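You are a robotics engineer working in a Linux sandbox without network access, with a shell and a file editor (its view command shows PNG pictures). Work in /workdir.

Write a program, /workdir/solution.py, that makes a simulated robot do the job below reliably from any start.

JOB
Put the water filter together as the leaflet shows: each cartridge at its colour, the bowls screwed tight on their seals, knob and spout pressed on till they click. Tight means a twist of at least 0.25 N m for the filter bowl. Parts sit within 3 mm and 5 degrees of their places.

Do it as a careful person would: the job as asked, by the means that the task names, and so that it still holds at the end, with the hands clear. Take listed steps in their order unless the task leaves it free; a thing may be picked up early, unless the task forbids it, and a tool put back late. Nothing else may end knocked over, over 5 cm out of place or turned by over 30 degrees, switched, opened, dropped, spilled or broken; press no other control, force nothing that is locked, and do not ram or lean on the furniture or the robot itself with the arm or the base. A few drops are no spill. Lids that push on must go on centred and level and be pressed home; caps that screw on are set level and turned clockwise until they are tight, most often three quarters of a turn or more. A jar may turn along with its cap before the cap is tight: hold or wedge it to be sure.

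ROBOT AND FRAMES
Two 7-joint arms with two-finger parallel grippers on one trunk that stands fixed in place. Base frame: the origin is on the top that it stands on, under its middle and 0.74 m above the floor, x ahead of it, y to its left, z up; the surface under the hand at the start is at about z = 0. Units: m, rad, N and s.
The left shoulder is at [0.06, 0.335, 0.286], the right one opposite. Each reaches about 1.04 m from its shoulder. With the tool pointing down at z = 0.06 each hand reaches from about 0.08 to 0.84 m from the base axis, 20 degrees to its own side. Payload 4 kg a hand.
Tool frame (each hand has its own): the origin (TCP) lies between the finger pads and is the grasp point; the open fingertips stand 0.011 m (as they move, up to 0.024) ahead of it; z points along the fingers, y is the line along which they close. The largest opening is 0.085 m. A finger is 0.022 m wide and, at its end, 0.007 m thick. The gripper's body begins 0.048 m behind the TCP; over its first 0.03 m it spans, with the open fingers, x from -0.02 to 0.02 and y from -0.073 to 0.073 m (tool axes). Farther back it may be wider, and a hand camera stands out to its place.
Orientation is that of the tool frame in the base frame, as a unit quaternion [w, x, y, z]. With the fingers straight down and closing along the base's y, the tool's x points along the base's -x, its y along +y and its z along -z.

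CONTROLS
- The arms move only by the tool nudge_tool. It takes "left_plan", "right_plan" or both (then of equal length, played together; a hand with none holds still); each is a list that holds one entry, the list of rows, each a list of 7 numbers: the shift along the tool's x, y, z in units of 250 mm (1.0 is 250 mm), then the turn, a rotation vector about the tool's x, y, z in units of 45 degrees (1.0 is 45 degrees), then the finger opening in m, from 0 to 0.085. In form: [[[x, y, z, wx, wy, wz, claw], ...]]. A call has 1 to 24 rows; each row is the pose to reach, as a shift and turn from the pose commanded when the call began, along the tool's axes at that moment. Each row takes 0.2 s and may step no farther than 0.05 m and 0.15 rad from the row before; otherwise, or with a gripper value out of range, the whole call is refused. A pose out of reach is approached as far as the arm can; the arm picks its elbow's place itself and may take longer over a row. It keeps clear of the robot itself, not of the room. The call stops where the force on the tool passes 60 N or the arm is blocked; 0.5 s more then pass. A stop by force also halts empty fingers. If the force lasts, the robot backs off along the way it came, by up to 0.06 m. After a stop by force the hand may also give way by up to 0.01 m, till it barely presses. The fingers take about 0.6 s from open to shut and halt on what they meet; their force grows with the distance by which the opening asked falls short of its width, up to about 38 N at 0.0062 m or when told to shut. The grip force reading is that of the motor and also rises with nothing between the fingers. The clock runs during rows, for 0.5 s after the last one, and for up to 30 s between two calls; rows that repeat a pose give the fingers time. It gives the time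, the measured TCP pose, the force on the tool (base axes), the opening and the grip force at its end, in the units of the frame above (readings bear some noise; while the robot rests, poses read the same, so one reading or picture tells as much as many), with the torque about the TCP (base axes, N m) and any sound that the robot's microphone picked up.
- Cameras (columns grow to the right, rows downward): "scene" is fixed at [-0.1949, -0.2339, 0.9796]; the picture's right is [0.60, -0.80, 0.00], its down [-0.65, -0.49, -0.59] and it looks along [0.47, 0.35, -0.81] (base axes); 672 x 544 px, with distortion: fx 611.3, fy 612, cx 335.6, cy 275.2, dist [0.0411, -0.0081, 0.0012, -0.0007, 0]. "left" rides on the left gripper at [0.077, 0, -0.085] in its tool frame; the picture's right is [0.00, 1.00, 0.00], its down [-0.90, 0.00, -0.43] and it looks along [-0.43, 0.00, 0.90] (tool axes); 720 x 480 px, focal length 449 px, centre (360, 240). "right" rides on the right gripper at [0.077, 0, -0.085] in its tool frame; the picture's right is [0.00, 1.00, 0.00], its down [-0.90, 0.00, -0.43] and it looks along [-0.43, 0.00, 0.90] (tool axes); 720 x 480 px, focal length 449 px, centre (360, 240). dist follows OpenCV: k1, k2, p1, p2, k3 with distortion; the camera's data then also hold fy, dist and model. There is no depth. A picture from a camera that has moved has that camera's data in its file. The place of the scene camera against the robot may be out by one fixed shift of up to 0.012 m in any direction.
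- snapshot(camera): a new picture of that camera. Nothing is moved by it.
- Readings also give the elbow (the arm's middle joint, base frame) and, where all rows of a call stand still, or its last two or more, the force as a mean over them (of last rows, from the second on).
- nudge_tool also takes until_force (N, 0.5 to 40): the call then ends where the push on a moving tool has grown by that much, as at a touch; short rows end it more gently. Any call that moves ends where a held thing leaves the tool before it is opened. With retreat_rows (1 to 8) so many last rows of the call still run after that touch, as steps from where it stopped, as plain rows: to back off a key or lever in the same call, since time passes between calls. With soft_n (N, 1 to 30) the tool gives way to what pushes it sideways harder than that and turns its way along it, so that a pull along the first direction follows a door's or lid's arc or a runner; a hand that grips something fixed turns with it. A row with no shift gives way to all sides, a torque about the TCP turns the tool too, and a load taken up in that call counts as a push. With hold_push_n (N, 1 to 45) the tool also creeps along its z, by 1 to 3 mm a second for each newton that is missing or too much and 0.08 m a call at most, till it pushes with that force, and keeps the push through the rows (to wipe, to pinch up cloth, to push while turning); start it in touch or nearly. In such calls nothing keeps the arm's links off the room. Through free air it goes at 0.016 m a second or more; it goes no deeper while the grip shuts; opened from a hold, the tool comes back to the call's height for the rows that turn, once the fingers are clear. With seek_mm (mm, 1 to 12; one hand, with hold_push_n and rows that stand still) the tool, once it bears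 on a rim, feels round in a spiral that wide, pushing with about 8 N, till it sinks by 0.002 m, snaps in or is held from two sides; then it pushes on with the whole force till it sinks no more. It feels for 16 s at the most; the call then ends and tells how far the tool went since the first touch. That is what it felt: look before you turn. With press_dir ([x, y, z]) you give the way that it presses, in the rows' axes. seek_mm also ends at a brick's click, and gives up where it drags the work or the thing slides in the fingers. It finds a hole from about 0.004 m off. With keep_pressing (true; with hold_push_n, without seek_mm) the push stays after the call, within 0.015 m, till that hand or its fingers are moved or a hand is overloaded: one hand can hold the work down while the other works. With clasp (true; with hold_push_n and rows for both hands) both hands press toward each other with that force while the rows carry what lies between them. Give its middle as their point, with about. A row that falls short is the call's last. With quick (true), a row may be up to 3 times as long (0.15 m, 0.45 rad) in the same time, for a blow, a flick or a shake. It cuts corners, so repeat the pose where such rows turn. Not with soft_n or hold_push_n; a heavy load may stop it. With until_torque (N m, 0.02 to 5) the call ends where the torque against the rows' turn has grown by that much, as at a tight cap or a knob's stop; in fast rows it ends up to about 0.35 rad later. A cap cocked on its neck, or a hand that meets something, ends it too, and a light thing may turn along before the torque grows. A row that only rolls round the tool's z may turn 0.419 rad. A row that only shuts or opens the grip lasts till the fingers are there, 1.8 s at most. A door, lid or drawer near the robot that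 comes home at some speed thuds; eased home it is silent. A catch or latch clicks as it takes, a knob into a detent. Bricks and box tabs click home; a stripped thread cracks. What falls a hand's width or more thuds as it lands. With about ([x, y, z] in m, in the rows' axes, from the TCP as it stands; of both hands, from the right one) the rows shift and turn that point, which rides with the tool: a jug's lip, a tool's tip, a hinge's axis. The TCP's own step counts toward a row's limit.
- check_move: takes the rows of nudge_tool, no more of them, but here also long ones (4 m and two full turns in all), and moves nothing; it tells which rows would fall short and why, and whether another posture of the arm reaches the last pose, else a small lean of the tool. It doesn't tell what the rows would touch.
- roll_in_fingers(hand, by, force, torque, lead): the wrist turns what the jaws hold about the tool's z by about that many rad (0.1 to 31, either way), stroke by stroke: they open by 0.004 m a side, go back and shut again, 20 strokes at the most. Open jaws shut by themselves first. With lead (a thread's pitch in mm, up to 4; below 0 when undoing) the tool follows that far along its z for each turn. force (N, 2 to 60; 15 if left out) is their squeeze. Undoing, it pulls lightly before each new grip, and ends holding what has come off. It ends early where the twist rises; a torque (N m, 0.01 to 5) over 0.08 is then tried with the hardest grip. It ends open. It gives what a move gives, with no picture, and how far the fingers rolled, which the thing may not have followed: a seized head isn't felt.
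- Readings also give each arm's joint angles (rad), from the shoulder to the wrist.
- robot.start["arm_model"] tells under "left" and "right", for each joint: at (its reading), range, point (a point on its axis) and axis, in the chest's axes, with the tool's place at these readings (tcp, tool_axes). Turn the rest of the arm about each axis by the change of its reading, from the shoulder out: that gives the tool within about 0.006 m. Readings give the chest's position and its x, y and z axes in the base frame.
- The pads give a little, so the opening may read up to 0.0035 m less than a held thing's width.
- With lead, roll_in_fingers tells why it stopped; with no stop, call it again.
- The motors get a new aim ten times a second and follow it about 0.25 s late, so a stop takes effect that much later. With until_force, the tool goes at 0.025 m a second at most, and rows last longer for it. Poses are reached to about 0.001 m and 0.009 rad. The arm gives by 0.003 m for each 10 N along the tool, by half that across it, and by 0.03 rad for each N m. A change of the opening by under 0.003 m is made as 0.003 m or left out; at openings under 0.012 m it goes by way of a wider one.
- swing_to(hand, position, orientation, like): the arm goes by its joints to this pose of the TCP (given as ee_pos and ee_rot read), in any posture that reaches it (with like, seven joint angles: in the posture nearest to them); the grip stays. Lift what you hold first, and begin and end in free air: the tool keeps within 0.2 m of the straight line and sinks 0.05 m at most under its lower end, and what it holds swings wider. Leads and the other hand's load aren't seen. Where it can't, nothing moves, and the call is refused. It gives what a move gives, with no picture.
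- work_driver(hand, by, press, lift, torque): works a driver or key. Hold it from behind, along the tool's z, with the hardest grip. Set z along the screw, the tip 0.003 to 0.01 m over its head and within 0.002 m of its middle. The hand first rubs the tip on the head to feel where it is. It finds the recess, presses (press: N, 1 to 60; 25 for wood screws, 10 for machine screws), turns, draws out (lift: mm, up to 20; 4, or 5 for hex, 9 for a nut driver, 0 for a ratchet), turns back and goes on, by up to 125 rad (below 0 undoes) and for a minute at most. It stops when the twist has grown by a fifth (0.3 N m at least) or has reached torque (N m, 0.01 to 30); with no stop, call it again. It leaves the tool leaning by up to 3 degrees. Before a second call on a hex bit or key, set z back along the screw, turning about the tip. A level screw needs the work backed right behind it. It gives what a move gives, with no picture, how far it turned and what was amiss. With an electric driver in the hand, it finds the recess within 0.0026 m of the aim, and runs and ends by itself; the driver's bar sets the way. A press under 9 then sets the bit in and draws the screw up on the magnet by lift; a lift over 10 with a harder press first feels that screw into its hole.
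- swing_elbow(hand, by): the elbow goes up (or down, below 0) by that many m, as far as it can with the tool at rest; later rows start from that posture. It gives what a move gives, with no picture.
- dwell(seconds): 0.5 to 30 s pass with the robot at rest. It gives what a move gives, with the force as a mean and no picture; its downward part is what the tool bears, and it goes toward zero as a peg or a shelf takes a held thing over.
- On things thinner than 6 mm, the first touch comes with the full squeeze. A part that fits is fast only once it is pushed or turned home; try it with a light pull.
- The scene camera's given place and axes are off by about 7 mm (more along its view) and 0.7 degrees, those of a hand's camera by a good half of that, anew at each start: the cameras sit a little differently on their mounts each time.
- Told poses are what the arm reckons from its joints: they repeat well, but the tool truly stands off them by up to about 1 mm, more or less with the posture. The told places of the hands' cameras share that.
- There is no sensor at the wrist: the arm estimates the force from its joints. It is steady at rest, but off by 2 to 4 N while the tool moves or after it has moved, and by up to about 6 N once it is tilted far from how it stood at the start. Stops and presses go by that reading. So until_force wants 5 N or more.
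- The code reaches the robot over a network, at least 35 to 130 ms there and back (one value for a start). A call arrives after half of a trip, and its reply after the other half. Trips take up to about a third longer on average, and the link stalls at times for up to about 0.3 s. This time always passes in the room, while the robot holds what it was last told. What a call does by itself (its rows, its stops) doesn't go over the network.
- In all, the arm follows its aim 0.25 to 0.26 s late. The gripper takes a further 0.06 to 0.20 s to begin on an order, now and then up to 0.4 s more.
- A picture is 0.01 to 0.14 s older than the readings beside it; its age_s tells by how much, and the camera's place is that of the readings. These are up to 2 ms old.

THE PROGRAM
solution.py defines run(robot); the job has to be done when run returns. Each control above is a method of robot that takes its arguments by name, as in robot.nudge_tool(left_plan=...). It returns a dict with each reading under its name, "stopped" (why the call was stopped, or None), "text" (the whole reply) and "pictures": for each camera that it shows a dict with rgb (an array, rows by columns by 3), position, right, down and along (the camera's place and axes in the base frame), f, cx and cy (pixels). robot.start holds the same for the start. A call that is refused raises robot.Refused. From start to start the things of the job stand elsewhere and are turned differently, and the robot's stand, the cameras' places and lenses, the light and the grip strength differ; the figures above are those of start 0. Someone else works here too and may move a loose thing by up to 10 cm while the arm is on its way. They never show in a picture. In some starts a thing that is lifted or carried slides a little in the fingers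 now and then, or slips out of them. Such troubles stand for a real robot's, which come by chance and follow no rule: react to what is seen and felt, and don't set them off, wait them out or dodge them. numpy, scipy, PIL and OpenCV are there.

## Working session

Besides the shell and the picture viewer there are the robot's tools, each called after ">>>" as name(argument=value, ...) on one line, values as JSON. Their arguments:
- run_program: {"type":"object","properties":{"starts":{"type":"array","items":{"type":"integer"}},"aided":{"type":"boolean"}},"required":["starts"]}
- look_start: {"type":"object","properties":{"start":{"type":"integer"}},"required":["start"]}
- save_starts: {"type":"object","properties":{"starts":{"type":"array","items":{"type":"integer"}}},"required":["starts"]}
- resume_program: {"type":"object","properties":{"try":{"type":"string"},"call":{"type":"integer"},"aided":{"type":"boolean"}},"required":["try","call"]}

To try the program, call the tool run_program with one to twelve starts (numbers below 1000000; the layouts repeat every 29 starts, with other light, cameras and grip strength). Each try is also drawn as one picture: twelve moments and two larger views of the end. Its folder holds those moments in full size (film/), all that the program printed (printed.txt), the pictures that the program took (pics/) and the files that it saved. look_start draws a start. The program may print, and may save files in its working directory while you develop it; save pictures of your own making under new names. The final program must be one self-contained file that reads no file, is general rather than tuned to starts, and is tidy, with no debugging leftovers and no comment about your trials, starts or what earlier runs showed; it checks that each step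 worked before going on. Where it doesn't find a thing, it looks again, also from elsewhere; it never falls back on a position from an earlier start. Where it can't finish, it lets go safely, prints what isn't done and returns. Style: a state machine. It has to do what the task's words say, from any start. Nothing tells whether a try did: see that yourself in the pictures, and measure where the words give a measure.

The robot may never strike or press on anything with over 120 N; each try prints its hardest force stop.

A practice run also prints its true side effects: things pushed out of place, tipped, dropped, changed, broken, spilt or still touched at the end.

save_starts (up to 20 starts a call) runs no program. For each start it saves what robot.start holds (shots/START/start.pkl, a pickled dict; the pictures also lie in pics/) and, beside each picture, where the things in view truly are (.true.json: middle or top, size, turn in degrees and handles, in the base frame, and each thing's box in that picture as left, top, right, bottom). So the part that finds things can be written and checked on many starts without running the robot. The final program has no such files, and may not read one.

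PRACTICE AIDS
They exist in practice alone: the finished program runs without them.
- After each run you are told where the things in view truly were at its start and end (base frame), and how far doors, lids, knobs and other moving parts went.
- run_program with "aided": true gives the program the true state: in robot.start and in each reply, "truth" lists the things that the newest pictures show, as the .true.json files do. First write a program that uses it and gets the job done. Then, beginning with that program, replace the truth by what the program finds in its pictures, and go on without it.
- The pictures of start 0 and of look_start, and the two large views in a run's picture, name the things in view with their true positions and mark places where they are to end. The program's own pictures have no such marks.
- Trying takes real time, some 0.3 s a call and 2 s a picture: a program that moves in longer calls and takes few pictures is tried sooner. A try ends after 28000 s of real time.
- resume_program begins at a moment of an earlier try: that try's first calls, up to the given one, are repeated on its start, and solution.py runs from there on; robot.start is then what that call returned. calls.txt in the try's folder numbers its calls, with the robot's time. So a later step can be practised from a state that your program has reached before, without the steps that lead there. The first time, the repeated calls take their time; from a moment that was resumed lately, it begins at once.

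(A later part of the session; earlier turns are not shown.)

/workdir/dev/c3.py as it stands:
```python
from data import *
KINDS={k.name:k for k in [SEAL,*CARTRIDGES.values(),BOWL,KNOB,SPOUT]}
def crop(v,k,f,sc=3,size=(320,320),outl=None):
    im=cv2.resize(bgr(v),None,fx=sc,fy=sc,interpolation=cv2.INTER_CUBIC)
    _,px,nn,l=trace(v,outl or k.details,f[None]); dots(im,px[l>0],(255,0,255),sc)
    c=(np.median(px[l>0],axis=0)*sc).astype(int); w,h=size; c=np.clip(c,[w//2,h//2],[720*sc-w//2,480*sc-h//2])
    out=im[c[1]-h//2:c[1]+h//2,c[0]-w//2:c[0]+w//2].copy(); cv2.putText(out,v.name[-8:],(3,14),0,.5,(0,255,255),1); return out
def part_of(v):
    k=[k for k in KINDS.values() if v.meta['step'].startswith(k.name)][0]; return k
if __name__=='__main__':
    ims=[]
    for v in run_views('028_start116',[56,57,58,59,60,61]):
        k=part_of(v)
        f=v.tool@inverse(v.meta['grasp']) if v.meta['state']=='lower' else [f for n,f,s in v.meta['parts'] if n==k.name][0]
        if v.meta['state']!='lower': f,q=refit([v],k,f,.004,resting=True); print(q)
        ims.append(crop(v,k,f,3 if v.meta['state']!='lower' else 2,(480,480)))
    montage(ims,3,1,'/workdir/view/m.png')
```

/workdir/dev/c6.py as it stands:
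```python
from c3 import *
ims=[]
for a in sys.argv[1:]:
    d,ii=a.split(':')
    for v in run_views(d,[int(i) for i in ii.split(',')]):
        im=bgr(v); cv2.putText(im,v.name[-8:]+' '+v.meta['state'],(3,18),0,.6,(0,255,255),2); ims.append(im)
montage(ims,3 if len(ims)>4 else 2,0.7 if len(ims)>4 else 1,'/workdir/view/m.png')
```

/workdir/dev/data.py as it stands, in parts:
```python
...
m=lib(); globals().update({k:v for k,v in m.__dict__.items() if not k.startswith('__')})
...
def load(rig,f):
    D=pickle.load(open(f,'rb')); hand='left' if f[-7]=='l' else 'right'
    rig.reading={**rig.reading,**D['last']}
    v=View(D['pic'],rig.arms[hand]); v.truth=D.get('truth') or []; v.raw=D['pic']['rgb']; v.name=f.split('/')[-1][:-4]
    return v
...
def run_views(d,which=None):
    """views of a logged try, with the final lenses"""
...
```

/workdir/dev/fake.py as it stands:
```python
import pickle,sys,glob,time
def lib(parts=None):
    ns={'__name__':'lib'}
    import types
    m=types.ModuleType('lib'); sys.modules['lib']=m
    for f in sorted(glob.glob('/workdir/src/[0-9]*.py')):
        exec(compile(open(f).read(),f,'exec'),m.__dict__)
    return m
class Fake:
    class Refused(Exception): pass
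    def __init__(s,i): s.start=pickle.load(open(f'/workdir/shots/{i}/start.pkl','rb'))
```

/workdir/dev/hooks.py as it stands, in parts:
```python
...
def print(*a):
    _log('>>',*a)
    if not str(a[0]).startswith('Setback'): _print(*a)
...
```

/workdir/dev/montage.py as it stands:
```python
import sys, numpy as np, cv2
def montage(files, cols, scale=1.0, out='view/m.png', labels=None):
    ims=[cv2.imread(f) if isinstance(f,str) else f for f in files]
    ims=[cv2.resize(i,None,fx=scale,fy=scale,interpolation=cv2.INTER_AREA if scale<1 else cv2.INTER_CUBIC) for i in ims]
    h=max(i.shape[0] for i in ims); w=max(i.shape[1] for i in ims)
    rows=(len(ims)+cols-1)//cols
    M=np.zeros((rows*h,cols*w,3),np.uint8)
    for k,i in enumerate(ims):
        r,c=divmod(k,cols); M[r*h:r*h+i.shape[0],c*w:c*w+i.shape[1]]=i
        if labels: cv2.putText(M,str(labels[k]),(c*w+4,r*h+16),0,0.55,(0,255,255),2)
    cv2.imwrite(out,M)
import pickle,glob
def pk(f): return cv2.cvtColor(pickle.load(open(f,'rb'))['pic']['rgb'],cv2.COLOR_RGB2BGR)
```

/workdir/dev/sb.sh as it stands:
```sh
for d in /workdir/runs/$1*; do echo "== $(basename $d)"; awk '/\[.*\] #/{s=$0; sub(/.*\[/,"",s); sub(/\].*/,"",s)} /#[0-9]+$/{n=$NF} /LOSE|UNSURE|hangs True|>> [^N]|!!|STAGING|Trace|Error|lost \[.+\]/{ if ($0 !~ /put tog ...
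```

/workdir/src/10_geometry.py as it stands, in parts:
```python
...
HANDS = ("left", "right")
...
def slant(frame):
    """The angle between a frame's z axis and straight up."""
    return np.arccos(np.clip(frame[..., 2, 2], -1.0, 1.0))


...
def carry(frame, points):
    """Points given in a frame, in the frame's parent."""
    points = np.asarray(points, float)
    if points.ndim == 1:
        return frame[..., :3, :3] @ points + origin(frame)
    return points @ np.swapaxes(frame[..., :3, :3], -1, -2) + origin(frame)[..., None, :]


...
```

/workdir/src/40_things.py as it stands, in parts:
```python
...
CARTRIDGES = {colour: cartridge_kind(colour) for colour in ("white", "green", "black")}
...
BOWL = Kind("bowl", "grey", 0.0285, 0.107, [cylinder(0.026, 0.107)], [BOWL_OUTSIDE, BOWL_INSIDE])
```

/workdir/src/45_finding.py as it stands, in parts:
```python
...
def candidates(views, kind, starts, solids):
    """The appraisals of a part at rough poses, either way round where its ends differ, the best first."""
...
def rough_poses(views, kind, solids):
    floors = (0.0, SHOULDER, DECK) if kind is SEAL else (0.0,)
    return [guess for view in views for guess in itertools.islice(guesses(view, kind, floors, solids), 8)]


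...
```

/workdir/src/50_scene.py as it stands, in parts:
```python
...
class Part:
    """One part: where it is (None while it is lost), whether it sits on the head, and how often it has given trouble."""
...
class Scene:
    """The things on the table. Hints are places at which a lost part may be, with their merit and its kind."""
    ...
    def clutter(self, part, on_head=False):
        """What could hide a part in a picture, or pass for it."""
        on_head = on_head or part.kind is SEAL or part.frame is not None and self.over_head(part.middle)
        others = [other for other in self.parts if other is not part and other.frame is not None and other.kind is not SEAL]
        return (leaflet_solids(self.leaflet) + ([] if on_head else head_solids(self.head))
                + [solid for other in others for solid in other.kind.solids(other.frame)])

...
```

>>> run_program(starts=[198,199,200,201,202,203,204,205,206,207,208], aided=true)

```text
start 198: the program ran to its end; ended at 1064 s after 521 calls; force stops 0; side effects: none; picture: runs/037_start198/film.png
truly, at the start (base frame, m): rubber seal middle [0.212, 0.103, 0.023], turned -82.0 degrees; white cartridge middle [0.476, 0.131, 0.052], turned 118.0 degrees; rubber seal middle [0.224, 0.023, 0.023], turned -82.0 degrees; green cartridge middle [0.55, 0.31, 0.052], turned -130.0 degrees; rubber seal middle [0.235, -0.056, 0.023], turned -82.0 degrees; black cartridge middle [0.404, 0.174, 0.052], turned -156.0 degrees; filter bowl middle [0.226, -0.336, 0.028], turned -142.0 degrees; filter bowl middle [0.443, -0.384, 0.029], turned 94.0 degrees; filter bowl middle [0.419, -0.523, 0.028], turned 38.0 degrees; spout middle [0.251, -0.159, 0.086], turned 8.0 degrees; tap knob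 middle [0.333, -0.232, 0.013], turned 95.0 degrees; leaflet middle [0.623, -0.099, 0.133], turned -93.0 degrees; parts board middle [0.228, -0.008, 0.016], turned -82.0 degrees
truly, at the end (base frame, m): rubber seal middle [0.394, 0.028, 0.037], turned -83.0 degrees; white cartridge middle [0.396, 0.028, 0.086], turned 108.0 degrees; rubber seal middle [0.394, -0.06, 0.037], turned -82.0 degrees; green cartridge middle [0.395, -0.061, 0.086], turned 177.0 degrees; rubber seal middle [0.394, -0.148, 0.037], turned -94.0 degrees; black cartridge middle [0.394, -0.148, 0.086], turned 174.0 degrees; filter bowl middle [0.395, -0.06, 0.093], turned -33.0 degrees; filter bowl middle [0.395, -0.148, 0.093], turned 49.0 degrees; filter bowl middle [0.395, 0.028, 0.093], turned 39.0 degrees; spout middle [0.385, -0.235, 0.111], turned -89.0 degrees; tap knob middle [0.368, -0.235, 0.055], turned 125.0 degrees
The water filter is put together.
setbacks 3

start 199: the program ran to its end; ended at 1372 s after 658 calls; force stops 0; side effects: none; picture: runs/037_start199/film.png
truly, at the start (base frame, m): rubber seal middle [0.253, 0.291, 0.023], turned -86.0 degrees; white cartridge middle [0.493, 0.416, 0.052], turned -68.0 degrees; rubber seal middle [0.259, 0.211, 0.023], turned -86.0 degrees; green cartridge middle [0.388, 0.443, 0.052], turned -75.0 degrees; rubber seal middle [0.265, 0.132, 0.023], turned -86.0 degrees; black cartridge middle [0.376, 0.353, 0.052], turned 91.0 degrees; filter bowl middle [0.269, -0.225, 0.028], turned -96.0 degrees; filter bowl middle [0.435, -0.163, 0.028], turned -103.0 degrees; filter bowl middle [0.385, -0.321, 0.028], turned -172.0 degrees; spout middle [0.272, 0.027, 0.086], turned 4.0 degrees; leaflet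 middle [0.639, 0.115, 0.133], turned -89.0 degrees; parts board middle [0.261, 0.179, 0.016], turned -86.0 degrees
truly, at the end (base frame, m): rubber seal middle [0.394, 0.052, 0.037], turned -98.0 degrees; white cartridge middle [0.394, 0.229, 0.086], turned -91.0 degrees; rubber seal middle [0.394, 0.228, 0.037], turned -95.0 degrees; green cartridge middle [0.395, 0.14, 0.086], turned -117.0 degrees; rubber seal middle [0.395, 0.14, 0.037], turned -124.0 degrees; black cartridge middle [0.395, 0.053, 0.086], turned 15.0 degrees; filter bowl middle [0.395, 0.14, 0.093], turned 149.0 degrees; filter bowl middle [0.395, 0.228, 0.093], turned 145.0 degrees; filter bowl middle [0.395, 0.052, 0.093], turned -157.0 degrees; spout middle [0.385, -0.034, 0.111], turned -91.0 degrees; tap knob middle [0.368, -0.035, 0.055], turned 66.0 degrees
The water filter is put together.
setbacks 1

start 200: the program ran to its end; ended at 1077 s after 498 calls; force stops 0; side effects: none; picture: runs/037_start200/film.png
truly, at the start (base frame, m): rubber seal middle [0.254, 0.218, 0.023], turned -99.0 degrees; white cartridge middle [0.354, 0.461, 0.052], turned -2.0 degrees; rubber seal middle [0.242, 0.139, 0.023], turned -99.0 degrees; green cartridge middle [0.451, 0.511, 0.052], turned 89.0 degrees; rubber seal middle [0.23, 0.059, 0.023], turned -99.0 degrees; black cartridge middle [0.375, 0.402, 0.052], turned 151.0 degrees; filter bowl middle [0.296, -0.214, 0.028], turned 24.0 degrees; filter bowl middle [0.563, -0.206, 0.028], turned 9.0 degrees; filter bowl middle [0.432, -0.233, 0.028], turned -5.0 degrees; spout middle [0.214, -0.044, 0.086], turned -9.0 degrees; tap knob middle [0.336, -0.089, 0.013], turned 140.0 degrees; leaflet middle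 [0.613, 0.123, 0.133], turned -99.0 degrees; parts board middle [0.237, 0.107, 0.016], turned -99.0 degrees
truly, at the end (base frame, m): rubber seal middle [0.394, 0.228, 0.037], turned -93.0 degrees; white cartridge middle [0.395, 0.227, 0.086], turned -46.0 degrees; rubber seal middle [0.394, 0.14, 0.037], turned -91.0 degrees; green cartridge middle [0.395, 0.14, 0.086], turned 33.0 degrees; rubber seal middle [0.395, 0.052, 0.037], turned -105.0 degrees; black cartridge middle [0.395, 0.051, 0.086], turned 93.0 degrees; filter bowl middle [0.395, 0.228, 0.093], turned -172.0 degrees; filter bowl middle [0.395, 0.052, 0.093], turned -24.0 degrees; filter bowl middle [0.395, 0.14, 0.093], turned -168.0 degrees; spout middle [0.385, -0.035, 0.111], turned -90.0 degrees; tap knob middle [0.368, -0.035, 0.055], turned 140.0 degrees
The water filter is put together.
setbacks 0

start 201: the program ran to its end; ended at 1182 s after 581 calls; force stops 0; side effects: none; picture: runs/037_start201/film.png
truly, at the start (base frame, m): rubber seal middle [0.265, 0.232, 0.023], turned -106.0 degrees; white cartridge middle [0.479, 0.305, 0.052], turned -46.0 degrees; rubber seal middle [0.242, 0.155, 0.023], turned -106.0 degrees; green cartridge middle [0.482, 0.405, 0.052], turned 15.0 degrees; rubber seal middle [0.22, 0.079, 0.023], turned -106.0 degrees; black cartridge middle [0.306, 0.327, 0.052], turned -35.0 degrees; filter bowl middle [0.311, -0.169, 0.054], turned -116.0 degrees; filter bowl middle [0.537, -0.18, 0.028], turned 126.0 degrees; filter bowl middle [0.367, -0.314, 0.028], turned 167.0 degrees; spout middle [0.191, -0.022, 0.086], turned -16.0 degrees; tap knob middle [0.208, -0.111, 0.013], turned 39.0 degrees; parts board middle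 [0.233, 0.125, 0.016], turned -106.0 degrees; leaflet middle [0.633, 0.153, 0.133], turned -91.0 degrees
truly, at the end (base frame, m): rubber seal middle [0.394, 0.228, 0.037], turned -97.0 degrees; white cartridge middle [0.395, 0.229, 0.086], turned -61.0 degrees; rubber seal middle [0.395, 0.14, 0.037], turned -150.0 degrees; green cartridge middle [0.395, 0.14, 0.086], turned -18.0 degrees; rubber seal middle [0.394, 0.052, 0.037], turned -98.0 degrees; black cartridge middle [0.395, 0.053, 0.086], turned 25.0 degrees; filter bowl middle [0.395, 0.228, 0.093], turned -69.0 degrees; filter bowl middle [0.395, 0.14, 0.093], turned 90.0 degrees; filter bowl middle [0.395, 0.052, 0.093], turned -155.0 degrees; spout middle [0.385, -0.035, 0.111], turned -90.0 degrees; tap knob middle [0.368, -0.035, 0.055], turned 76.0 degrees
The water filter is put together.
setbacks 0

start 202: the program ran to its end; ended at 1223 s after 587 calls; force stops 0; side effects: none; picture: runs/037_start202/film.png
truly, at the start (base frame, m): rubber seal middle [0.186, 0.251, 0.023], turned -76.0 degrees; white cartridge middle [0.384, 0.346, 0.052], turned 29.0 degrees; rubber seal middle [0.206, 0.173, 0.023], turned -76.0 degrees; green cartridge middle [0.316, 0.389, 0.052], turned -99.0 degrees; rubber seal middle [0.226, 0.096, 0.023], turned -76.0 degrees; black cartridge middle [0.342, 0.478, 0.052], turned -32.0 degrees; filter bowl middle [0.324, -0.188, 0.028], turned -59.0 degrees; filter bowl middle [0.507, -0.124, 0.028], turned 71.0 degrees; filter bowl middle [0.384, -0.33, 0.028], turned -157.0 degrees; spout middle [0.252, -0.005, 0.086], turned 14.0 degrees; tap knob middle [0.296, -0.079, 0.013], turned -3.0 degrees; leaflet middle [0.651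, 0.166, 0.133], turned -94.0 degrees; parts board middle [0.214, 0.142, 0.016], turned -76.0 degrees
truly, at the end (base frame, m): rubber seal middle [0.395, 0.053, 0.037], turned -98.0 degrees; white cartridge middle [0.395, 0.228, 0.086], turned 13.0 degrees; rubber seal middle [0.394, 0.228, 0.037], turned -70.0 degrees; green cartridge middle [0.395, 0.14, 0.086], turned -135.0 degrees; rubber seal middle [0.394, 0.14, 0.037], turned -63.0 degrees; black cartridge middle [0.395, 0.053, 0.086], turned 58.0 degrees; filter bowl middle [0.395, 0.14, 0.093], turned 102.0 degrees; filter bowl middle [0.395, 0.228, 0.093], turned -4.0 degrees; filter bowl middle [0.395, 0.052, 0.093], turned 154.0 degrees; spout middle [0.385, -0.035, 0.111], turned -90.0 degrees; tap knob middle [0.368, -0.035, 0.055], turned 24.0 degrees
The water filter is put together.
setbacks 2

start 203: the program ran to its end; ended at 1264 s after 605 calls; force stops 0; side effects: none; picture: runs/037_start203/film.png
truly, at the start (base frame, m): rubber seal middle [0.244, 0.319, 0.023], turned -87.0 degrees; white cartridge middle [0.452, 0.507, 0.052], turned -85.0 degrees; rubber seal middle [0.248, 0.24, 0.023], turned -87.0 degrees; green cartridge middle [0.326, 0.573, 0.052], turned 80.0 degrees; rubber seal middle [0.252, 0.16, 0.023], turned -87.0 degrees; black cartridge middle [0.177, 0.42, 0.052], turned -42.0 degrees; filter bowl middle [0.193, -0.097, 0.028], turned -83.0 degrees; filter bowl middle [0.413, -0.061, 0.028], turned 94.0 degrees; filter bowl middle [0.447, -0.258, 0.028], turned 146.0 degrees; spout middle [0.257, 0.055, 0.086], turned 3.0 degrees; tap knob middle [0.12, 0.05, 0.013], turned 103.0 degrees; leaflet middle [0.627, 0.27, 0.133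], turned -97.0 degrees; parts board middle [0.249, 0.208, 0.016], turned -87.0 degrees
truly, at the end (base frame, m): rubber seal middle [0.395, 0.329, 0.037], turned -74.0 degrees; white cartridge middle [0.394, 0.328, 0.086], turned -110.0 degrees; rubber seal middle [0.394, 0.24, 0.037], turned -84.0 degrees; green cartridge middle [0.395, 0.24, 0.086], turned 17.0 degrees; rubber seal middle [0.396, 0.152, 0.037], turned -133.0 degrees; black cartridge middle [0.394, 0.152, 0.086], turned -8.0 degrees; filter bowl middle [0.395, 0.24, 0.093], turned 161.0 degrees; filter bowl middle [0.395, 0.328, 0.093], turned -32.0 degrees; filter bowl middle [0.395, 0.152, 0.093], turned -129.0 degrees; spout middle [0.385, 0.065, 0.111], turned -90.0 degrees; tap knob middle [0.368, 0.065, 0.055], turned 74.0 degrees
The water filter is put together.
setbacks 2

start 204: the program ran to its end; ended at 1119 s after 542 calls; force stops 0; side effects: none; picture: runs/037_start204/film.png
truly, at the start (base frame, m): rubber seal middle [0.261, 0.2, 0.023], turned -100.0 degrees; white cartridge middle [0.448, 0.344, 0.052], turned 166.0 degrees; rubber seal middle [0.247, 0.121, 0.023], turned -100.0 degrees; green cartridge middle [0.421, 0.448, 0.052], turned -64.0 degrees; rubber seal middle [0.234, 0.042, 0.023], turned -100.0 degrees; black cartridge middle [0.338, 0.38, 0.052], turned -111.0 degrees; filter bowl middle [0.242, -0.243, 0.028], turned -123.0 degrees; filter bowl middle [0.529, -0.096, 0.028], turned -104.0 degrees; filter bowl middle [0.424, -0.234, 0.028], turned -99.0 degrees; spout middle [0.216, -0.061, 0.086], turned -10.0 degrees; tap knob middle [0.119, -0.104, 0.013], turned -70.0 degrees; leaflet middle [0.637, 0.226, 0.133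], turned -98.0 degrees; parts board middle [0.242, 0.09, 0.016], turned -100.0 degrees
truly, at the end (base frame, m): rubber seal middle [0.394, 0.228, 0.037], turned -97.0 degrees; white cartridge middle [0.396, 0.228, 0.086], turned 156.0 degrees; rubber seal middle [0.394, 0.14, 0.037], turned -136.0 degrees; green cartridge middle [0.395, 0.14, 0.086], turned -118.0 degrees; rubber seal middle [0.395, 0.052, 0.037], turned -107.0 degrees; black cartridge middle [0.395, 0.053, 0.086], turned -159.0 degrees; filter bowl middle [0.395, 0.052, 0.093], turned 127.0 degrees; filter bowl middle [0.395, 0.228, 0.093], turned 92.0 degrees; filter bowl middle [0.395, 0.14, 0.093], turned 153.0 degrees; spout middle [0.385, -0.035, 0.111], turned -90.0 degrees; tap knob middle [0.368, -0.035, 0.055], turned -28.0 degrees
The water filter is put together.
setbacks 1

start 205: the program ran to its end; ended at 1141 s after 520 calls; force stops 0; side effects: none; picture: runs/037_start205/film.png
truly, at the start (base frame, m): rubber seal middle [0.237, 0.281, 0.023], turned -99.0 degrees; white cartridge middle [0.369, 0.466, 0.052], turned -106.0 degrees; rubber seal middle [0.224, 0.202, 0.023], turned -99.0 degrees; green cartridge middle [0.448, 0.367, 0.052], turned -94.0 degrees; rubber seal middle [0.212, 0.123, 0.023], turned -99.0 degrees; black cartridge middle [0.282, 0.43, 0.052], turned -21.0 degrees; filter bowl middle [0.271, -0.188, 0.028], turned -38.0 degrees; filter bowl middle [0.538, -0.117, 0.028], turned 99.0 degrees; filter bowl middle [0.438, -0.242, 0.028], turned -36.0 degrees; spout middle [0.196, 0.02, 0.086], turned -9.0 degrees; tap knob middle [0.205, -0.09, 0.013], turned -5.0 degrees; leaflet middle [0.647, 0.191, 0.133],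 turned -83.0 degrees; parts board middle [0.219, 0.171, 0.016], turned -99.0 degrees
truly, at the end (base frame, m): rubber seal middle [0.395, 0.278, 0.037], turned -36.0 degrees; white cartridge middle [0.395, 0.278, 0.086], turned -138.0 degrees; rubber seal middle [0.394, 0.191, 0.037], turned -92.0 degrees; green cartridge middle [0.395, 0.191, 0.086], turned -127.0 degrees; rubber seal middle [0.394, 0.102, 0.037], turned -93.0 degrees; black cartridge middle [0.395, 0.102, 0.086], turned 57.0 degrees; filter bowl middle [0.395, 0.19, 0.093], turned 100.0 degrees; filter bowl middle [0.395, 0.278, 0.093], turned 10.0 degrees; filter bowl middle [0.395, 0.102, 0.093], turned 161.0 degrees; spout middle [0.385, 0.016, 0.111], turned -91.0 degrees; tap knob middle [0.368, 0.015, 0.055], turned 15.0 degrees
The water filter is put together.
setbacks 0

start 206: the program ran to its end; ended at 1098 s after 518 calls; force stops 0; side effects: none; picture: runs/037_start206/film.png
truly, at the start (base frame, m): rubber seal middle [0.292, 0.28, 0.023], turned -94.0 degrees; white cartridge middle [0.496, 0.353, 0.052], turned 177.0 degrees; rubber seal middle [0.286, 0.201, 0.023], turned -94.0 degrees; green cartridge middle [0.418, 0.454, 0.052], turned -77.0 degrees; rubber seal middle [0.28, 0.121, 0.023], turned -94.0 degrees; black cartridge middle [0.269, 0.413, 0.052], turned -76.0 degrees; filter bowl middle [0.153, 0.013, 0.028], turned 107.0 degrees; filter bowl middle [0.339, -0.086, 0.054], turned -117.0 degrees; filter bowl middle [0.253, -0.19, 0.028], turned -80.0 degrees; spout middle [0.272, 0.017, 0.086], turned -4.0 degrees; tap knob middle [0.191, 0.088, 0.013], turned 166.0 degrees; leaflet middle [0.654, 0.239, 0.133], turned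 -87.0 degrees; parts board middle [0.284, 0.169, 0.016], turned -94.0 degrees
truly, at the end (base frame, m): rubber seal middle [0.394, 0.278, 0.037], turned 135.0 degrees; white cartridge middle [0.394, 0.278, 0.086], turned 168.0 degrees; rubber seal middle [0.395, 0.189, 0.037], turned -135.0 degrees; green cartridge middle [0.394, 0.19, 0.086], turned -116.0 degrees; rubber seal middle [0.396, 0.101, 0.037], turned -141.0 degrees; black cartridge middle [0.395, 0.102, 0.086], turned -1.0 degrees; filter bowl middle [0.395, 0.278, 0.093], turned 12.0 degrees; filter bowl middle [0.395, 0.19, 0.093], turned -92.0 degrees; filter bowl middle [0.395, 0.102, 0.093], turned 130.0 degrees; spout middle [0.385, 0.015, 0.111], turned -90.0 degrees; tap knob middle [0.368, 0.015, 0.055], turned 140.0 degrees
The water filter is put together.
setbacks 0

start 207: the program ran to its end; ended at 1115 s after 535 calls; force stops 0; side effects: none; picture: runs/037_start207/film.png
truly, at the start (base frame, m): rubber seal middle [0.255, 0.221, 0.023], turned -87.0 degrees; white cartridge middle [0.52, 0.372, 0.052], turned 16.0 degrees; rubber seal middle [0.26, 0.141, 0.023], turned -87.0 degrees; green cartridge middle [0.303, 0.307, 0.052], turned 174.0 degrees; rubber seal middle [0.264, 0.061, 0.023], turned -87.0 degrees; black cartridge middle [0.26, 0.366, 0.052], turned 123.0 degrees; filter bowl middle [0.12, -0.209, 0.028], turned 136.0 degrees; filter bowl middle [0.407, -0.248, 0.028], turned -108.0 degrees; filter bowl middle [0.461, -0.369, 0.028], turned 42.0 degrees; spout middle [0.27, -0.043, 0.086], turned 3.0 degrees; tap knob middle [0.307, -0.206, 0.013], turned 106.0 degrees; leaflet middle [0.603, 0.069, 0.133], turned -97.0 degrees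; parts board middle [0.262, 0.109, 0.016], turned -87.0 degrees
truly, at the end (base frame, m): rubber seal middle [0.395, 0.001, 0.037], turned -90.0 degrees; white cartridge middle [0.395, 0.179, 0.086], turned -18.0 degrees; rubber seal middle [0.394, 0.177, 0.037], turned -120.0 degrees; green cartridge middle [0.395, 0.09, 0.086], turned -126.0 degrees; rubber seal middle [0.396, 0.09, 0.037], turned -139.0 degrees; black cartridge middle [0.394, 0.002, 0.086], turned -157.0 degrees; filter bowl middle [0.395, 0.09, 0.093], turned 157.0 degrees; filter bowl middle [0.395, 0.178, 0.093], turned 144.0 degrees; filter bowl middle [0.395, 0.002, 0.093], turned -154.0 degrees; spout middle [0.385, -0.085, 0.111], turned -89.0 degrees; tap knob middle [0.368, -0.085, 0.055], turned 114.0 degrees
The water filter is put together.
setbacks 0

start 208: the program ran to its end; ended at 1110 s after 515 calls; force stops 0; side effects: none; picture: runs/037_start208/film.png
truly, at the start (base frame, m): rubber seal middle [0.271, 0.286, 0.023], turned -95.0 degrees; white cartridge middle [0.505, 0.273, 0.052], turned 111.0 degrees; rubber seal middle [0.264, 0.207, 0.023], turned -95.0 degrees; green cartridge middle [0.37, 0.518, 0.052], turned -95.0 degrees; rubber seal middle [0.257, 0.127, 0.023], turned -95.0 degrees; black cartridge middle [0.352, 0.343, 0.052], turned -20.0 degrees; filter bowl middle [0.167, -0.168, 0.028], turned 8.0 degrees; filter bowl middle [0.485, -0.14, 0.028], turned -33.0 degrees; spout middle [0.248, 0.023, 0.086], turned -5.0 degrees; tap knob middle [0.282, -0.074, 0.013], turned -175.0 degrees; leaflet middle [0.665, 0.073, 0.133], turned -88.0 degrees; parts board middle [0.261, 0.175, 0.016], turned -95.0 degrees
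truly, at the end (base frame, m): rubber seal middle [0.394, 0.052, 0.037], turned -108.0 degrees; green cartridge middle [0.395, 0.139, 0.086], turned -155.0 degrees; rubber seal middle [0.395, 0.14, 0.037], turned -136.0 degrees; black cartridge middle [0.394, 0.052, 0.086], turned -63.0 degrees; filter bowl middle [0.395, 0.052, 0.093], turned 130.0 degrees; filter bowl middle [0.395, 0.14, 0.093], turned 147.0 degrees; spout middle [0.385, -0.034, 0.111], turned -91.0 degrees; tap knob middle [0.368, -0.035, 0.055], turned -147.0 degrees
The water filter is put together.
setbacks 0
```

```bash
cd /workdir; sh dev/sb.sh 037
```

```text
== 037_start198
 889.5 >> Setback in plan: no hand can bring the knob to its place.  {knob #69}
 911.0 >> Setback in plan: no hand can bring the knob to its place.  {knob #71}
 931.5 >> Setback in plan: no hand can bring the knob to its place.  {knob #73}
== 037_start199
  59.2    lost ['bowl']  { #3}
 171.1    LOSE white cartridge err [-225.3, -651.5, -34.0] tilt 90/0  { #7}
 406.9 >> Setback in pick: the part slipped out of the right hand.  {seal at the white neck #44}
 406.9    LOSE seal err [1.2, -1.6, -2.0] tilt 19/20  {seal at the white neck #44}
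 703.9    LOSE white cartridge err [-0.4, -3.9, 0.0] tilt 0/0  {white cartridge at the white neck #69}
 814.9    measure 2 0.64 UNSURE  {bowl at the white neck #87}
== 037_start200
== 037_start201
  54.2    lost ['bowl', 'bowl']  { #3}
== 037_start202
 523.6 >> Setback in bring: the part slipped out of the left hand.  {black cartridge at the black neck #52}
 523.6    LOSE black cartridge err [0.4, 0.1, 0.0] tilt 0/0  {black cartridge at the black neck #52}
 541.5    LOSE black cartridge err [-0.8, 1.6, 1.0] tilt 90/90  {black cartridge at the black neck #54}
 541.5 >> Setback in examine: the pictures of the black cartridge don't agree.  {black cartridge at the black neck #54}
 568.2    left hold [8.0, 0.0, 70.0] tilt 90 STAGING [435.0, 401.0, -0.0] cpu 0.7  {black cartridge at the black neck #65}
== 037_start203
  51.0    lost ['bowl']  { #3}
 580.0 >> Setback in pick: the part slipped out of the left hand.  {bowl at the white neck #58}
 580.0    LOSE bowl err [0.9, 1.1, 0.5] tilt 90/90 yawerr 0  {bowl at the white neck #58}
 640.5 >> Setback in pick: the part slipped out of the left hand.  {bowl at the white neck #63}
 640.5    LOSE bowl err [0.4, 1.2, -0.5] tilt 90/91 yawerr -0  {bowl at the white neck #63}
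== 037_start204
 502.6    measure 2 0.74 UNSURE  {bowl at the white neck #55}
 507.1    measure 3 0.72 UNSURE  {bowl at the white neck #55}
 518.2    measure 4 0.72 UNSURE  {bowl at the white neck #55}
 528.6 >> Setback in pick: the bowl is not where it was.  {bowl at the white neck #59}
 532.6    LOSE bowl err [-66.8, -0.5, -0.5] tilt 90/91 yawerr -11  {bowl at the white neck #60}
== 037_start205
== 037_start206
  49.7    lost ['bowl']  { #3}
 537.9    measure 2 0.76 UNSURE  {bowl at the white neck #56}
 541.9    measure 3 0.75 UNSURE  {bowl at the white neck #56}
 549.3    measure 4 0.75 UNSURE  {bowl at the white neck #56}
== 037_start207
== 037_start208
 563.5    measure 2 0.76 UNSURE  {bowl at the white neck #55}
```

View /workdir/runs/037_start208/film.png

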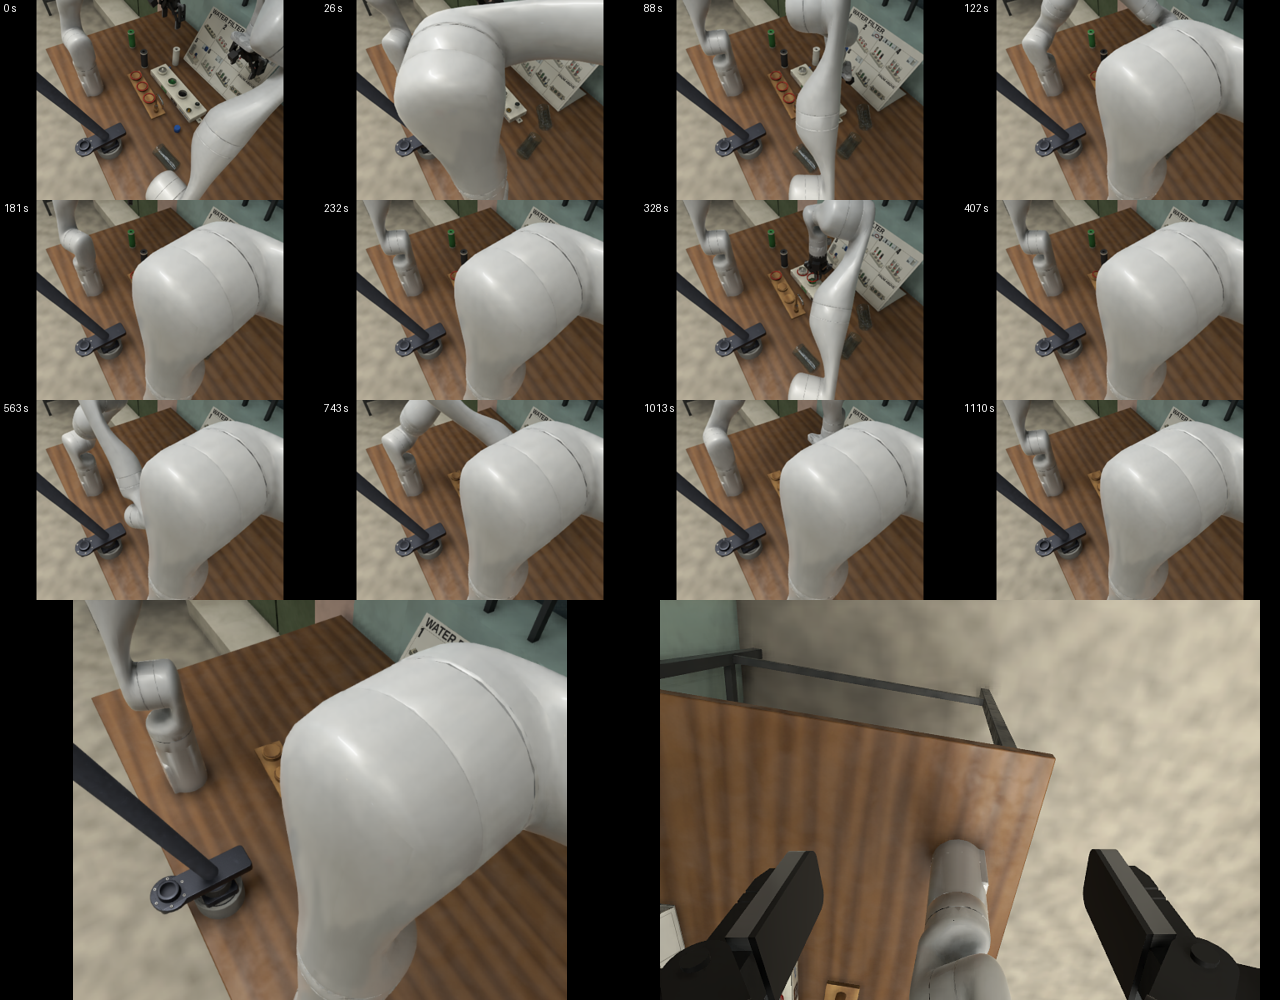

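```bash
cd /workdir; awk '$1>560 && $1<730' runs/037_start203/log.txt | grep -v swing | cut -c1-170; echo; awk '$1>860 && $1<1000' runs/037_start198/log.txt | grep -v swing| cut -c1-170; echo;  awk '$1>30 && $1<200 || $1>680 && $1<740' runs/037_start199/log.txt | grep -v swing| cut -c1-170
```

```text
 562.0    measure 2 0.76 
 562.0    err [1.3, 0.2, 0.5] tilt 90/90 yawerr 0
 562.0 plan  #58
 562.0    left hold [0.0, 0.0, 85.0] tilt -62 on head cpu 0.4
 562.0 pick  #58
 573.3    offset [-0.3, 0.9, -0.0] err [0.9, 1.1, 0.5] tilt 90/90 yawerr 0
 577.3    feel short 0.7 z 28.0
 580.0 >> Setback in pick: the part slipped out of the left hand.
 580.0    LOSE bowl err [0.9, 1.1, 0.5] tilt 90/90 yawerr 0
 580.0 recover  #59
 582.5 search  #59
 601.1    lost []
 601.1 examine [bowl at the white neck] #61
 617.8    measure 2 0.85 
 617.8    err [1.1, 0.7, -0.5] tilt 90/91 yawerr -0
 617.8 plan  #63
 617.8    left hold [0.0, 0.0, 85.0] tilt -62 on head cpu 0.4
 617.8 pick  #63
 632.4    offset [-0.7, 0.5, -0.0] err [0.4, 1.2, -0.5] tilt 90/91 yawerr -0
 637.9    feel short 0.5 z 28.5
 640.5 >> Setback in pick: the part slipped out of the left hand.
 640.5    LOSE bowl err [0.4, 1.2, -0.5] tilt 90/91 yawerr -0
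 640.5 recover  #64
 643.0 search  #64
 663.0    lost []
 663.0 examine [bowl at the white neck] #66
 680.4    measure 2 0.75 
 680.4    err [1.0, -0.4, -0.5] tilt 90/91 yawerr 0
 680.4 plan  #68
 680.4    left hold [0.0, 0.0, 85.0] tilt -62 on head cpu 0.4
 680.4 pick  #68
 695.0    offset [-0.2, 0.9, 0.0] err [0.9, 0.5, -0.5] tilt 90/91 yawerr 0
 700.5    feel short 0.9 z 28.0
 703.5    width 0.0547 33.6
 703.5 bring  #69
 716.9 lower  #69
 716.9    hand ['l'] expected err [-0.6, -0.4, 0.4] tilt 0/0 fitted err [-0.7, 0.4, 1.0] tilt 1/0
 725.9    feel short 12.4 z 133.8
 728.0 check  #70
 728.0 screw [bowl at the white neck] #70

 874.3   roll 6.667 the twist at the wrist rose to the torque asked for z 130.9 
 881.6    feel short 7.2 z 169.8
 882.6 examine [knob] #67
 889.5    measure 2 0.95 
 889.5    err [-0.9, 0.3, -0.5] tilt 0/0
 889.5 plan  #69
 889.5 >> Setback in plan: no hand can bring the knob to its place.
 889.5 recover  #69
 893.8 examine [knob] #69
 911.0    measure 2 0.92 
 911.0    err [-1.2, -0.0, -0.5] tilt 0/0
 911.0 plan  #71
 911.0 >> Setback in plan: no hand can bring the knob to its place.
 911.0 recover  #71
 915.3 examine [knob] #71
 931.5    measure 2 0.91 
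 931.5    err [-0.9, 0.3, -0.5] tilt 0/0
 931.5 plan  #73
 931.5 >> Setback in plan: no hand can bring the knob to its place.
 931.5 recover  #73
 935.7 examine [knob] #73
 941.2    measure 2 0.92 
 941.2    err [-0.8, 0.3, -0.5] tilt 0/0
 941.2 plan  #75
 941.2    left hold [0.0, 0.0, 27.0] tilt -0 on head cpu 0.2
 941.2 pick  #75
 954.8    offset [1.3, -0.6, 0.0] err [0.5, -0.2, -0.5] tilt 0/0
 960.6    feel short 0.8 z 26.6
 963.2    width 0.0279 36.3
 963.2 bring  #76
 964.8 lower  #76
 964.8    hand ['l'] expected err [0.6, 0.1, 0.7] tilt 0/0 fitted err [-0.0, -0.4, 0.7] tilt 0/0
 969.5    feel short 12.6 z 70.3
 971.6 check  #77
 986.8    sits share 0.90 moved 0.7 0.8 home err [-1.0, 0.2, -1.3] tilt 0/0
 986.8 snap_on [knob] #78
 994.8    feel short 9.0 z 92.1
 996.4   push 12 z 91.9 [-1.5, 2.7, 11.3]  
 998.0   push 18 z 91.8 [-2.5, 2.0, 18.4]  
 999.5   push 24 z 91.0 [-3.1, 2.3, 22.2] snap 

  59.2    left head [395.1, 140.0, 0.0] -90.42 lens [3.8, -7.3, 2.9] [-19.6, -13.6, -5.2]
  59.2    right head [395.1, 138.1, 0.0] -90.05 lens [-0.8, 3.0, 2.3] [-2.7, 1.1, 5.0]
  59.2    lost ['bowl']
  59.2 search  #7
 171.1    LOSE white cartridge err [-225.3, -651.5, -34.0] tilt 90/0
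 682.5    feel short 11.5 z 74.5
 684.9 check  #68
 701.1    sits share 0.72 moved 0.8 2.5 home err [0.3, -0.5, -1.0] tilt 0/0
 701.1    refit 1 share 0.72 moved 0.9 err [0.1, -1.2, -0.7] tilt 3/0
 701.1 examine [white cartridge at the white neck] #69
 703.9    LOSE white cartridge err [-0.4, -3.9, 0.0] tilt 0/0
 703.9 search  #70
 707.7    lost []
 707.7 examine [white cartridge at the white neck] #72
 713.8    measure 2 0.67 
 713.8    err [-0.5, -0.5, 0.0] tilt 0/0
 713.8 plan  #74
 713.8    left hold [0.0, 0.0, 90.0] tilt -0 on head cpu 0.6
 713.8 pick  #74
 721.5    offset [0.2, -1.2, 0.0] err [-0.3, -1.7, 0.0] tilt 0/0
 727.2    feel short 0.8 z 89.8
 729.6    width 0.0353 42.5
 729.6 bring  #75
 731.5 lower  #75
 731.5    hand ['l'] expected err [-0.3, -1.6, 5.1] tilt 0/0 fitted err [-1.1, -1.8, 0.2] tilt 0/0
 737.0    feel short 13.4 z 129.2
 739.2 check  #76
```

```bash
cd /workdir/runs/037_start203; ls; awk '{t=$0} /57[3-9]\.|58[0-2]\.|63[7-9]\.|64[0-3]\./' calls.txt | cut -c1-400; head -3 calls.txt | cut -c1-300
```

```text
calls.txt
film
film.png
log.txt
meta.pkl
pics
printed.txt
solution.py
start.pkl
345 573.3 s nudge_tool
346 573.4 s snapshot
347 574.2 s nudge_tool
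348 577.3 s nudge_tool
349 578.5 s nudge_tool
350 580.0 s nudge_tool
351 580.9 s nudge_tool
352 580.9 s check_move
353 582.5 s nudge_tool
379 637.9 s nudge_tool
380 639.0 s nudge_tool
381 640.5 s nudge_tool
382 641.5 s nudge_tool
383 641.5 s check_move
384 643.0 s nudge_tool
1 4.9 s swing_to
2 9.6 s swing_to
3 9.7 s snapshot
```

```bash
cd /workdir/runs/037_start199;  awk '$1>30 && $1<420' log.txt | grep -v swing| cut -c1-170 | head -60; cd ../../dev; python c6.py 037_start199:0,1,2,3,4,5,6,7,8 && echo ok
```

```text
  59.2    left head [395.1, 140.0, 0.0] -90.42 lens [3.8, -7.3, 2.9] [-19.6, -13.6, -5.2]
  59.2    right head [395.1, 138.1, 0.0] -90.05 lens [-0.8, 3.0, 2.3] [-2.7, 1.1, 5.0]
  59.2    lost ['bowl']
  59.2 search  #7
 171.1    LOSE white cartridge err [-225.3, -651.5, -34.0] tilt 90/0
 262.0    lost []
 262.0 look_closer  #31
 275.9    left head [395.1, 140.0, 0.0] -90.42 lens [3.8, -7.3, 2.9] [-19.6, -13.6, -5.2]
 275.9    right head [395.5, 138.6, 0.2] -90.07 lens [-0.5, 3.1, 2.9] [-1.3, 0.7, 4.7]
 275.9 look_closer  #35
 326.0    left head [394.5, 139.5, -1.0] -90.17 lens [-0.7, -1.2, 5.0] [-1.8, 0.0, -8.9]
 326.0    right head [395.5, 138.6, 0.2] -90.07 lens [-0.5, 3.1, 2.9] [-1.3, 0.7, 4.7]
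 326.0 examine [seal at the white neck] #39
 331.2    measure 2 0.94 
 331.2    err [-0.8, -0.2, -1.1] tilt 0/0
 331.2 loosen  #41
 349.1    offset [1.9, -1.1, -0.0] err [1.0, -1.3, -0.5] tilt 0/0
 353.8    feel short 0.7 z 37.7
 360.7 examine [seal at the white neck] #42
 380.9    measure 2 0.95 
 380.9    err [-0.1, -0.3, -2.0] tilt 19/20
 380.9 plan  #44
 380.9    right hold [30.0, 5.0, 26.0] tilt 7 on head cpu 0.3
 380.9 pick  #44
 396.9    offset [1.3, -1.3, 0.0] err [1.2, -1.6, -2.0] tilt 19/20
 403.7    feel short 2.1 z 51.4
 406.9 >> Setback in pick: the part slipped out of the right hand.
 406.9    LOSE seal err [1.2, -1.6, -2.0] tilt 19/20
 406.9 recover  #45
 410.3 search  #45
ok
```

View /workdir/view/m.png

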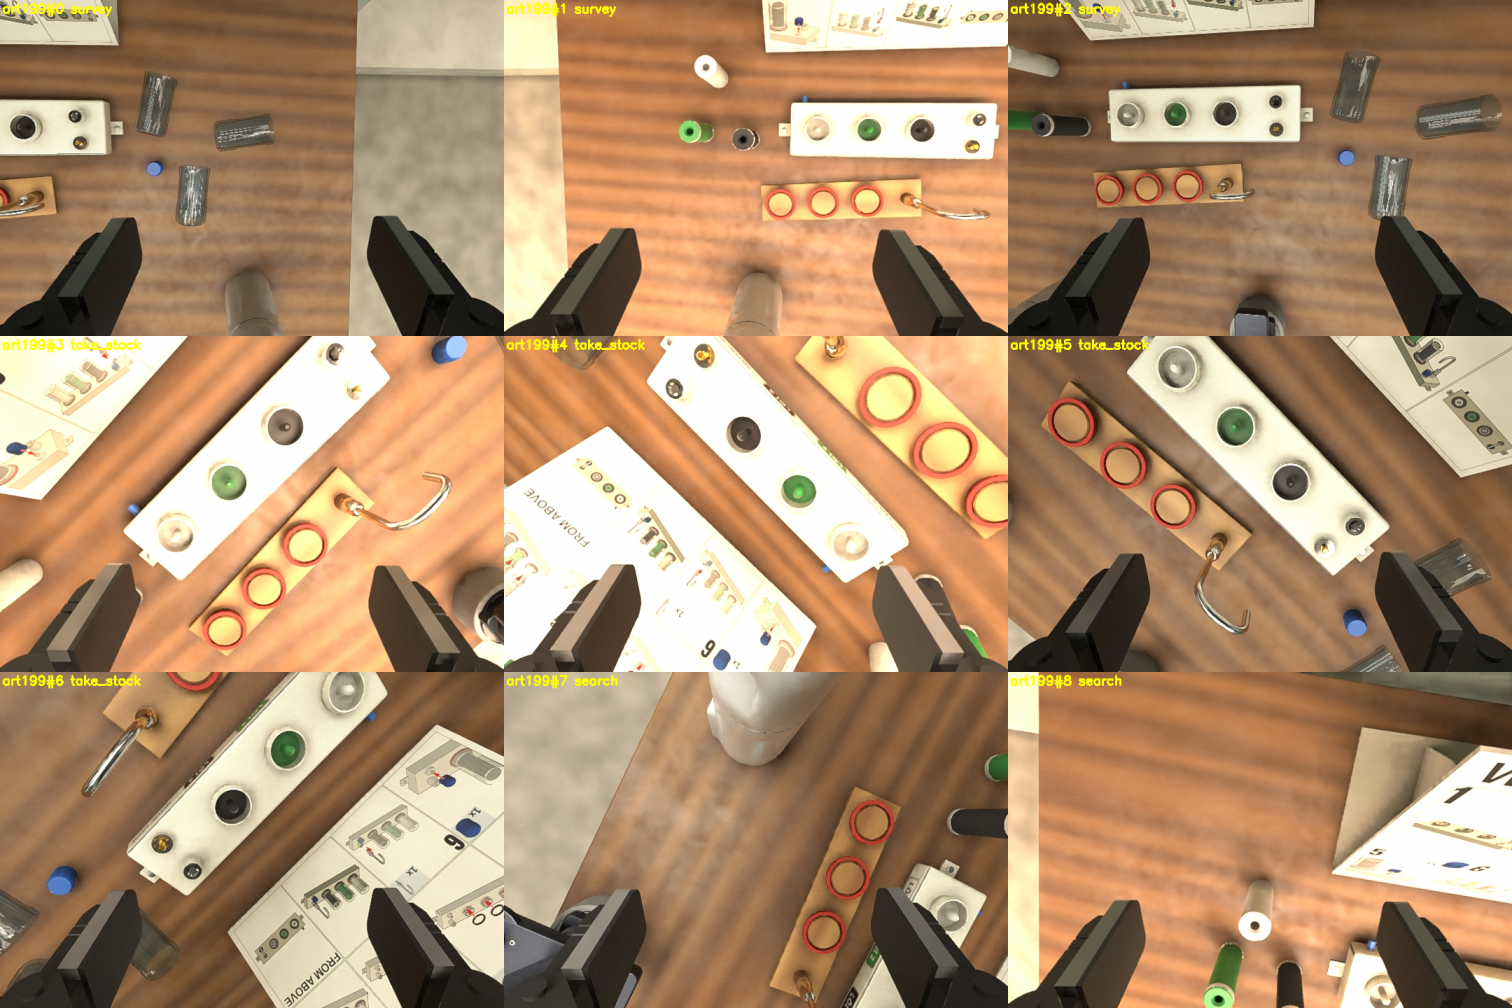

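```bash
cd /workdir/dev; cat > q7.py <<'EOF'
from data import *
V=list(run_views('037_start199',range(8)))
x=V[7].meta
for a,l in (('left',None),):
    pass
rig=V[0].arm.rig
for v in V:
    pass
M=pickle.load(open('/workdir/runs/037_start199/meta.pkl','rb'))
for h in HANDS: rig.arms[h].lens=[m for m in M[:31] if m['hand']==h][-1]['lens']
S=Scene(rig); S.head=x['heads']['right']; S.leaflet=x['leaflet']
for k in [*CARTRIDGES.values(),BOWL]:
    cl=S.clutter(Part(k)); t=time.process_time()
    c=candidates(V[:7],k,rough_poses(V[:7],k,cl),cl)
    print(k.name,'%.1f s'%(time.process_time()-t),[('%.2f'%m,(carry(f,k.middle)*1000).round().astype(int).tolist(),round(np.degrees(slant(f)))) for m,f in c[:9]])
EOF
python q7.py
```

```text
white cartridge 7.9 s [('0.61', [268, -235, 18], 90), ('0.56', [393, -324, 18], 90), ('0.54', [495, 420, 52], 0), ('0.51', [492, 413, 52], 0), ('0.49', [168, -562, 18], 90), ('0.49', [104, -562, 18], 90), ('0.49', [431, -171, 18], 90), ('0.47', [67, -562, 18], 90), ('0.46', [431, -168, 18], 90)]
green cartridge 1.4 s [('0.66', [386, 446, 52], 0), ('0.40', [388, 457, 52], 0), ('0.38', [389, 482, 18], 90), ('0.36', [385, 431, 52], 0), ('0.34', [389, 473, 52], 0), ('0.31', [385, 436, 18], 90), ('0.31', [390, 478, 18], 90), ('0.31', [388, 457, 18], 90)]
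black cartridge 9.0 s [('0.71', [376, 351, 52], 0), ('0.67', [376, 355, 52], 0), ('0.39', [375, 342, 52], 0), ('0.26', [376, 341, 18], 90), ('0.20', [382, 369, 18], 90), ('0.00', [399, -161, 52], 0), ('0.00', [432, -167, 18], 90), ('0.00', [167, -562, 18], 90), ('0.00', [100, -562, 18], 90)]
bowl 6.8 s [('0.87', [268, -227, 28], 90), ('0.81', [270, -227, 29], 90), ('0.73', [434, -165, 29], 90), ('0.73', [385, -328, 28], 90), ('0.72', [385, -323, 29], 90), ('0.68', [382, -324, 29], 90), ('0.67', [435, -165, 28], 90), ('0.65', [383, -326, 28], 90), ('0.58', [381, -295, 54], 180)]
```

>>> save_starts(starts=[300,301,302,303,304,305,306,307,308,309,310,311,312,313,314,315,316,317,318,319])

```text
shots/300: start.pkl, pics/000_scene.true.json, pics/000_right.true.json, pics/000_left.true.json
shots/301: start.pkl, pics/000_scene.true.json, pics/000_right.true.json, pics/000_left.true.json
shots/302: start.pkl, pics/000_scene.true.json, pics/000_right.true.json, pics/000_left.true.json
shots/303: start.pkl, pics/000_scene.true.json, pics/000_right.true.json, pics/000_left.true.json
shots/304: start.pkl, pics/000_scene.true.json, pics/000_right.true.json, pics/000_left.true.json
shots/305: start.pkl, pics/000_scene.true.json, pics/000_right.true.json, pics/000_left.true.json
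shots/306: start.pkl, pics/000_scene.true.json, pics/000_right.true.json, pics/000_left.true.json
shots/307: start.pkl, pics/000_scene.true.json, pics/000_right.true.json, pics/000_left.true.json
shots/308: start.pkl, pics/000_scene.true.json, pics/000_right.true.json, pics/000_left.true.json
shots/309: start.pkl, pics/000_scene.true.json, pics/000_right.true.json, pics/000_left.true.json
shots/310: start.pkl, pics/000_scene.true.json, pics/000_right.true.json, pics/000_left.true.json
shots/311: start.pkl, pics/000_scene.true.json, pics/000_right.true.json, pics/000_left.true.json
shots/312: start.pkl, pics/000_scene.true.json, pics/000_right.true.json, pics/000_left.true.json
shots/313: start.pkl, pics/000_scene.true.json, pics/000_right.true.json, pics/000_left.true.json
shots/314: start.pkl, pics/000_scene.true.json, pics/000_right.true.json, pics/000_left.true.json
shots/315: start.pkl, pics/000_scene.true.json, pics/000_right.true.json, pics/000_left.true.json
shots/316: start.pkl, pics/000_scene.true.json, pics/000_right.true.json, pics/000_left.true.json
shots/317: start.pkl, pics/000_scene.true.json, pics/000_right.true.json, pics/000_left.true.json
shots/318: start.pkl, pics/000_scene.true.json, pics/000_right.true.json, pics/000_left.true.json
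shots/319: start.pkl, pics/000_scene.true.json, pics/000_right.true.json, pics/000_left.true.json
```

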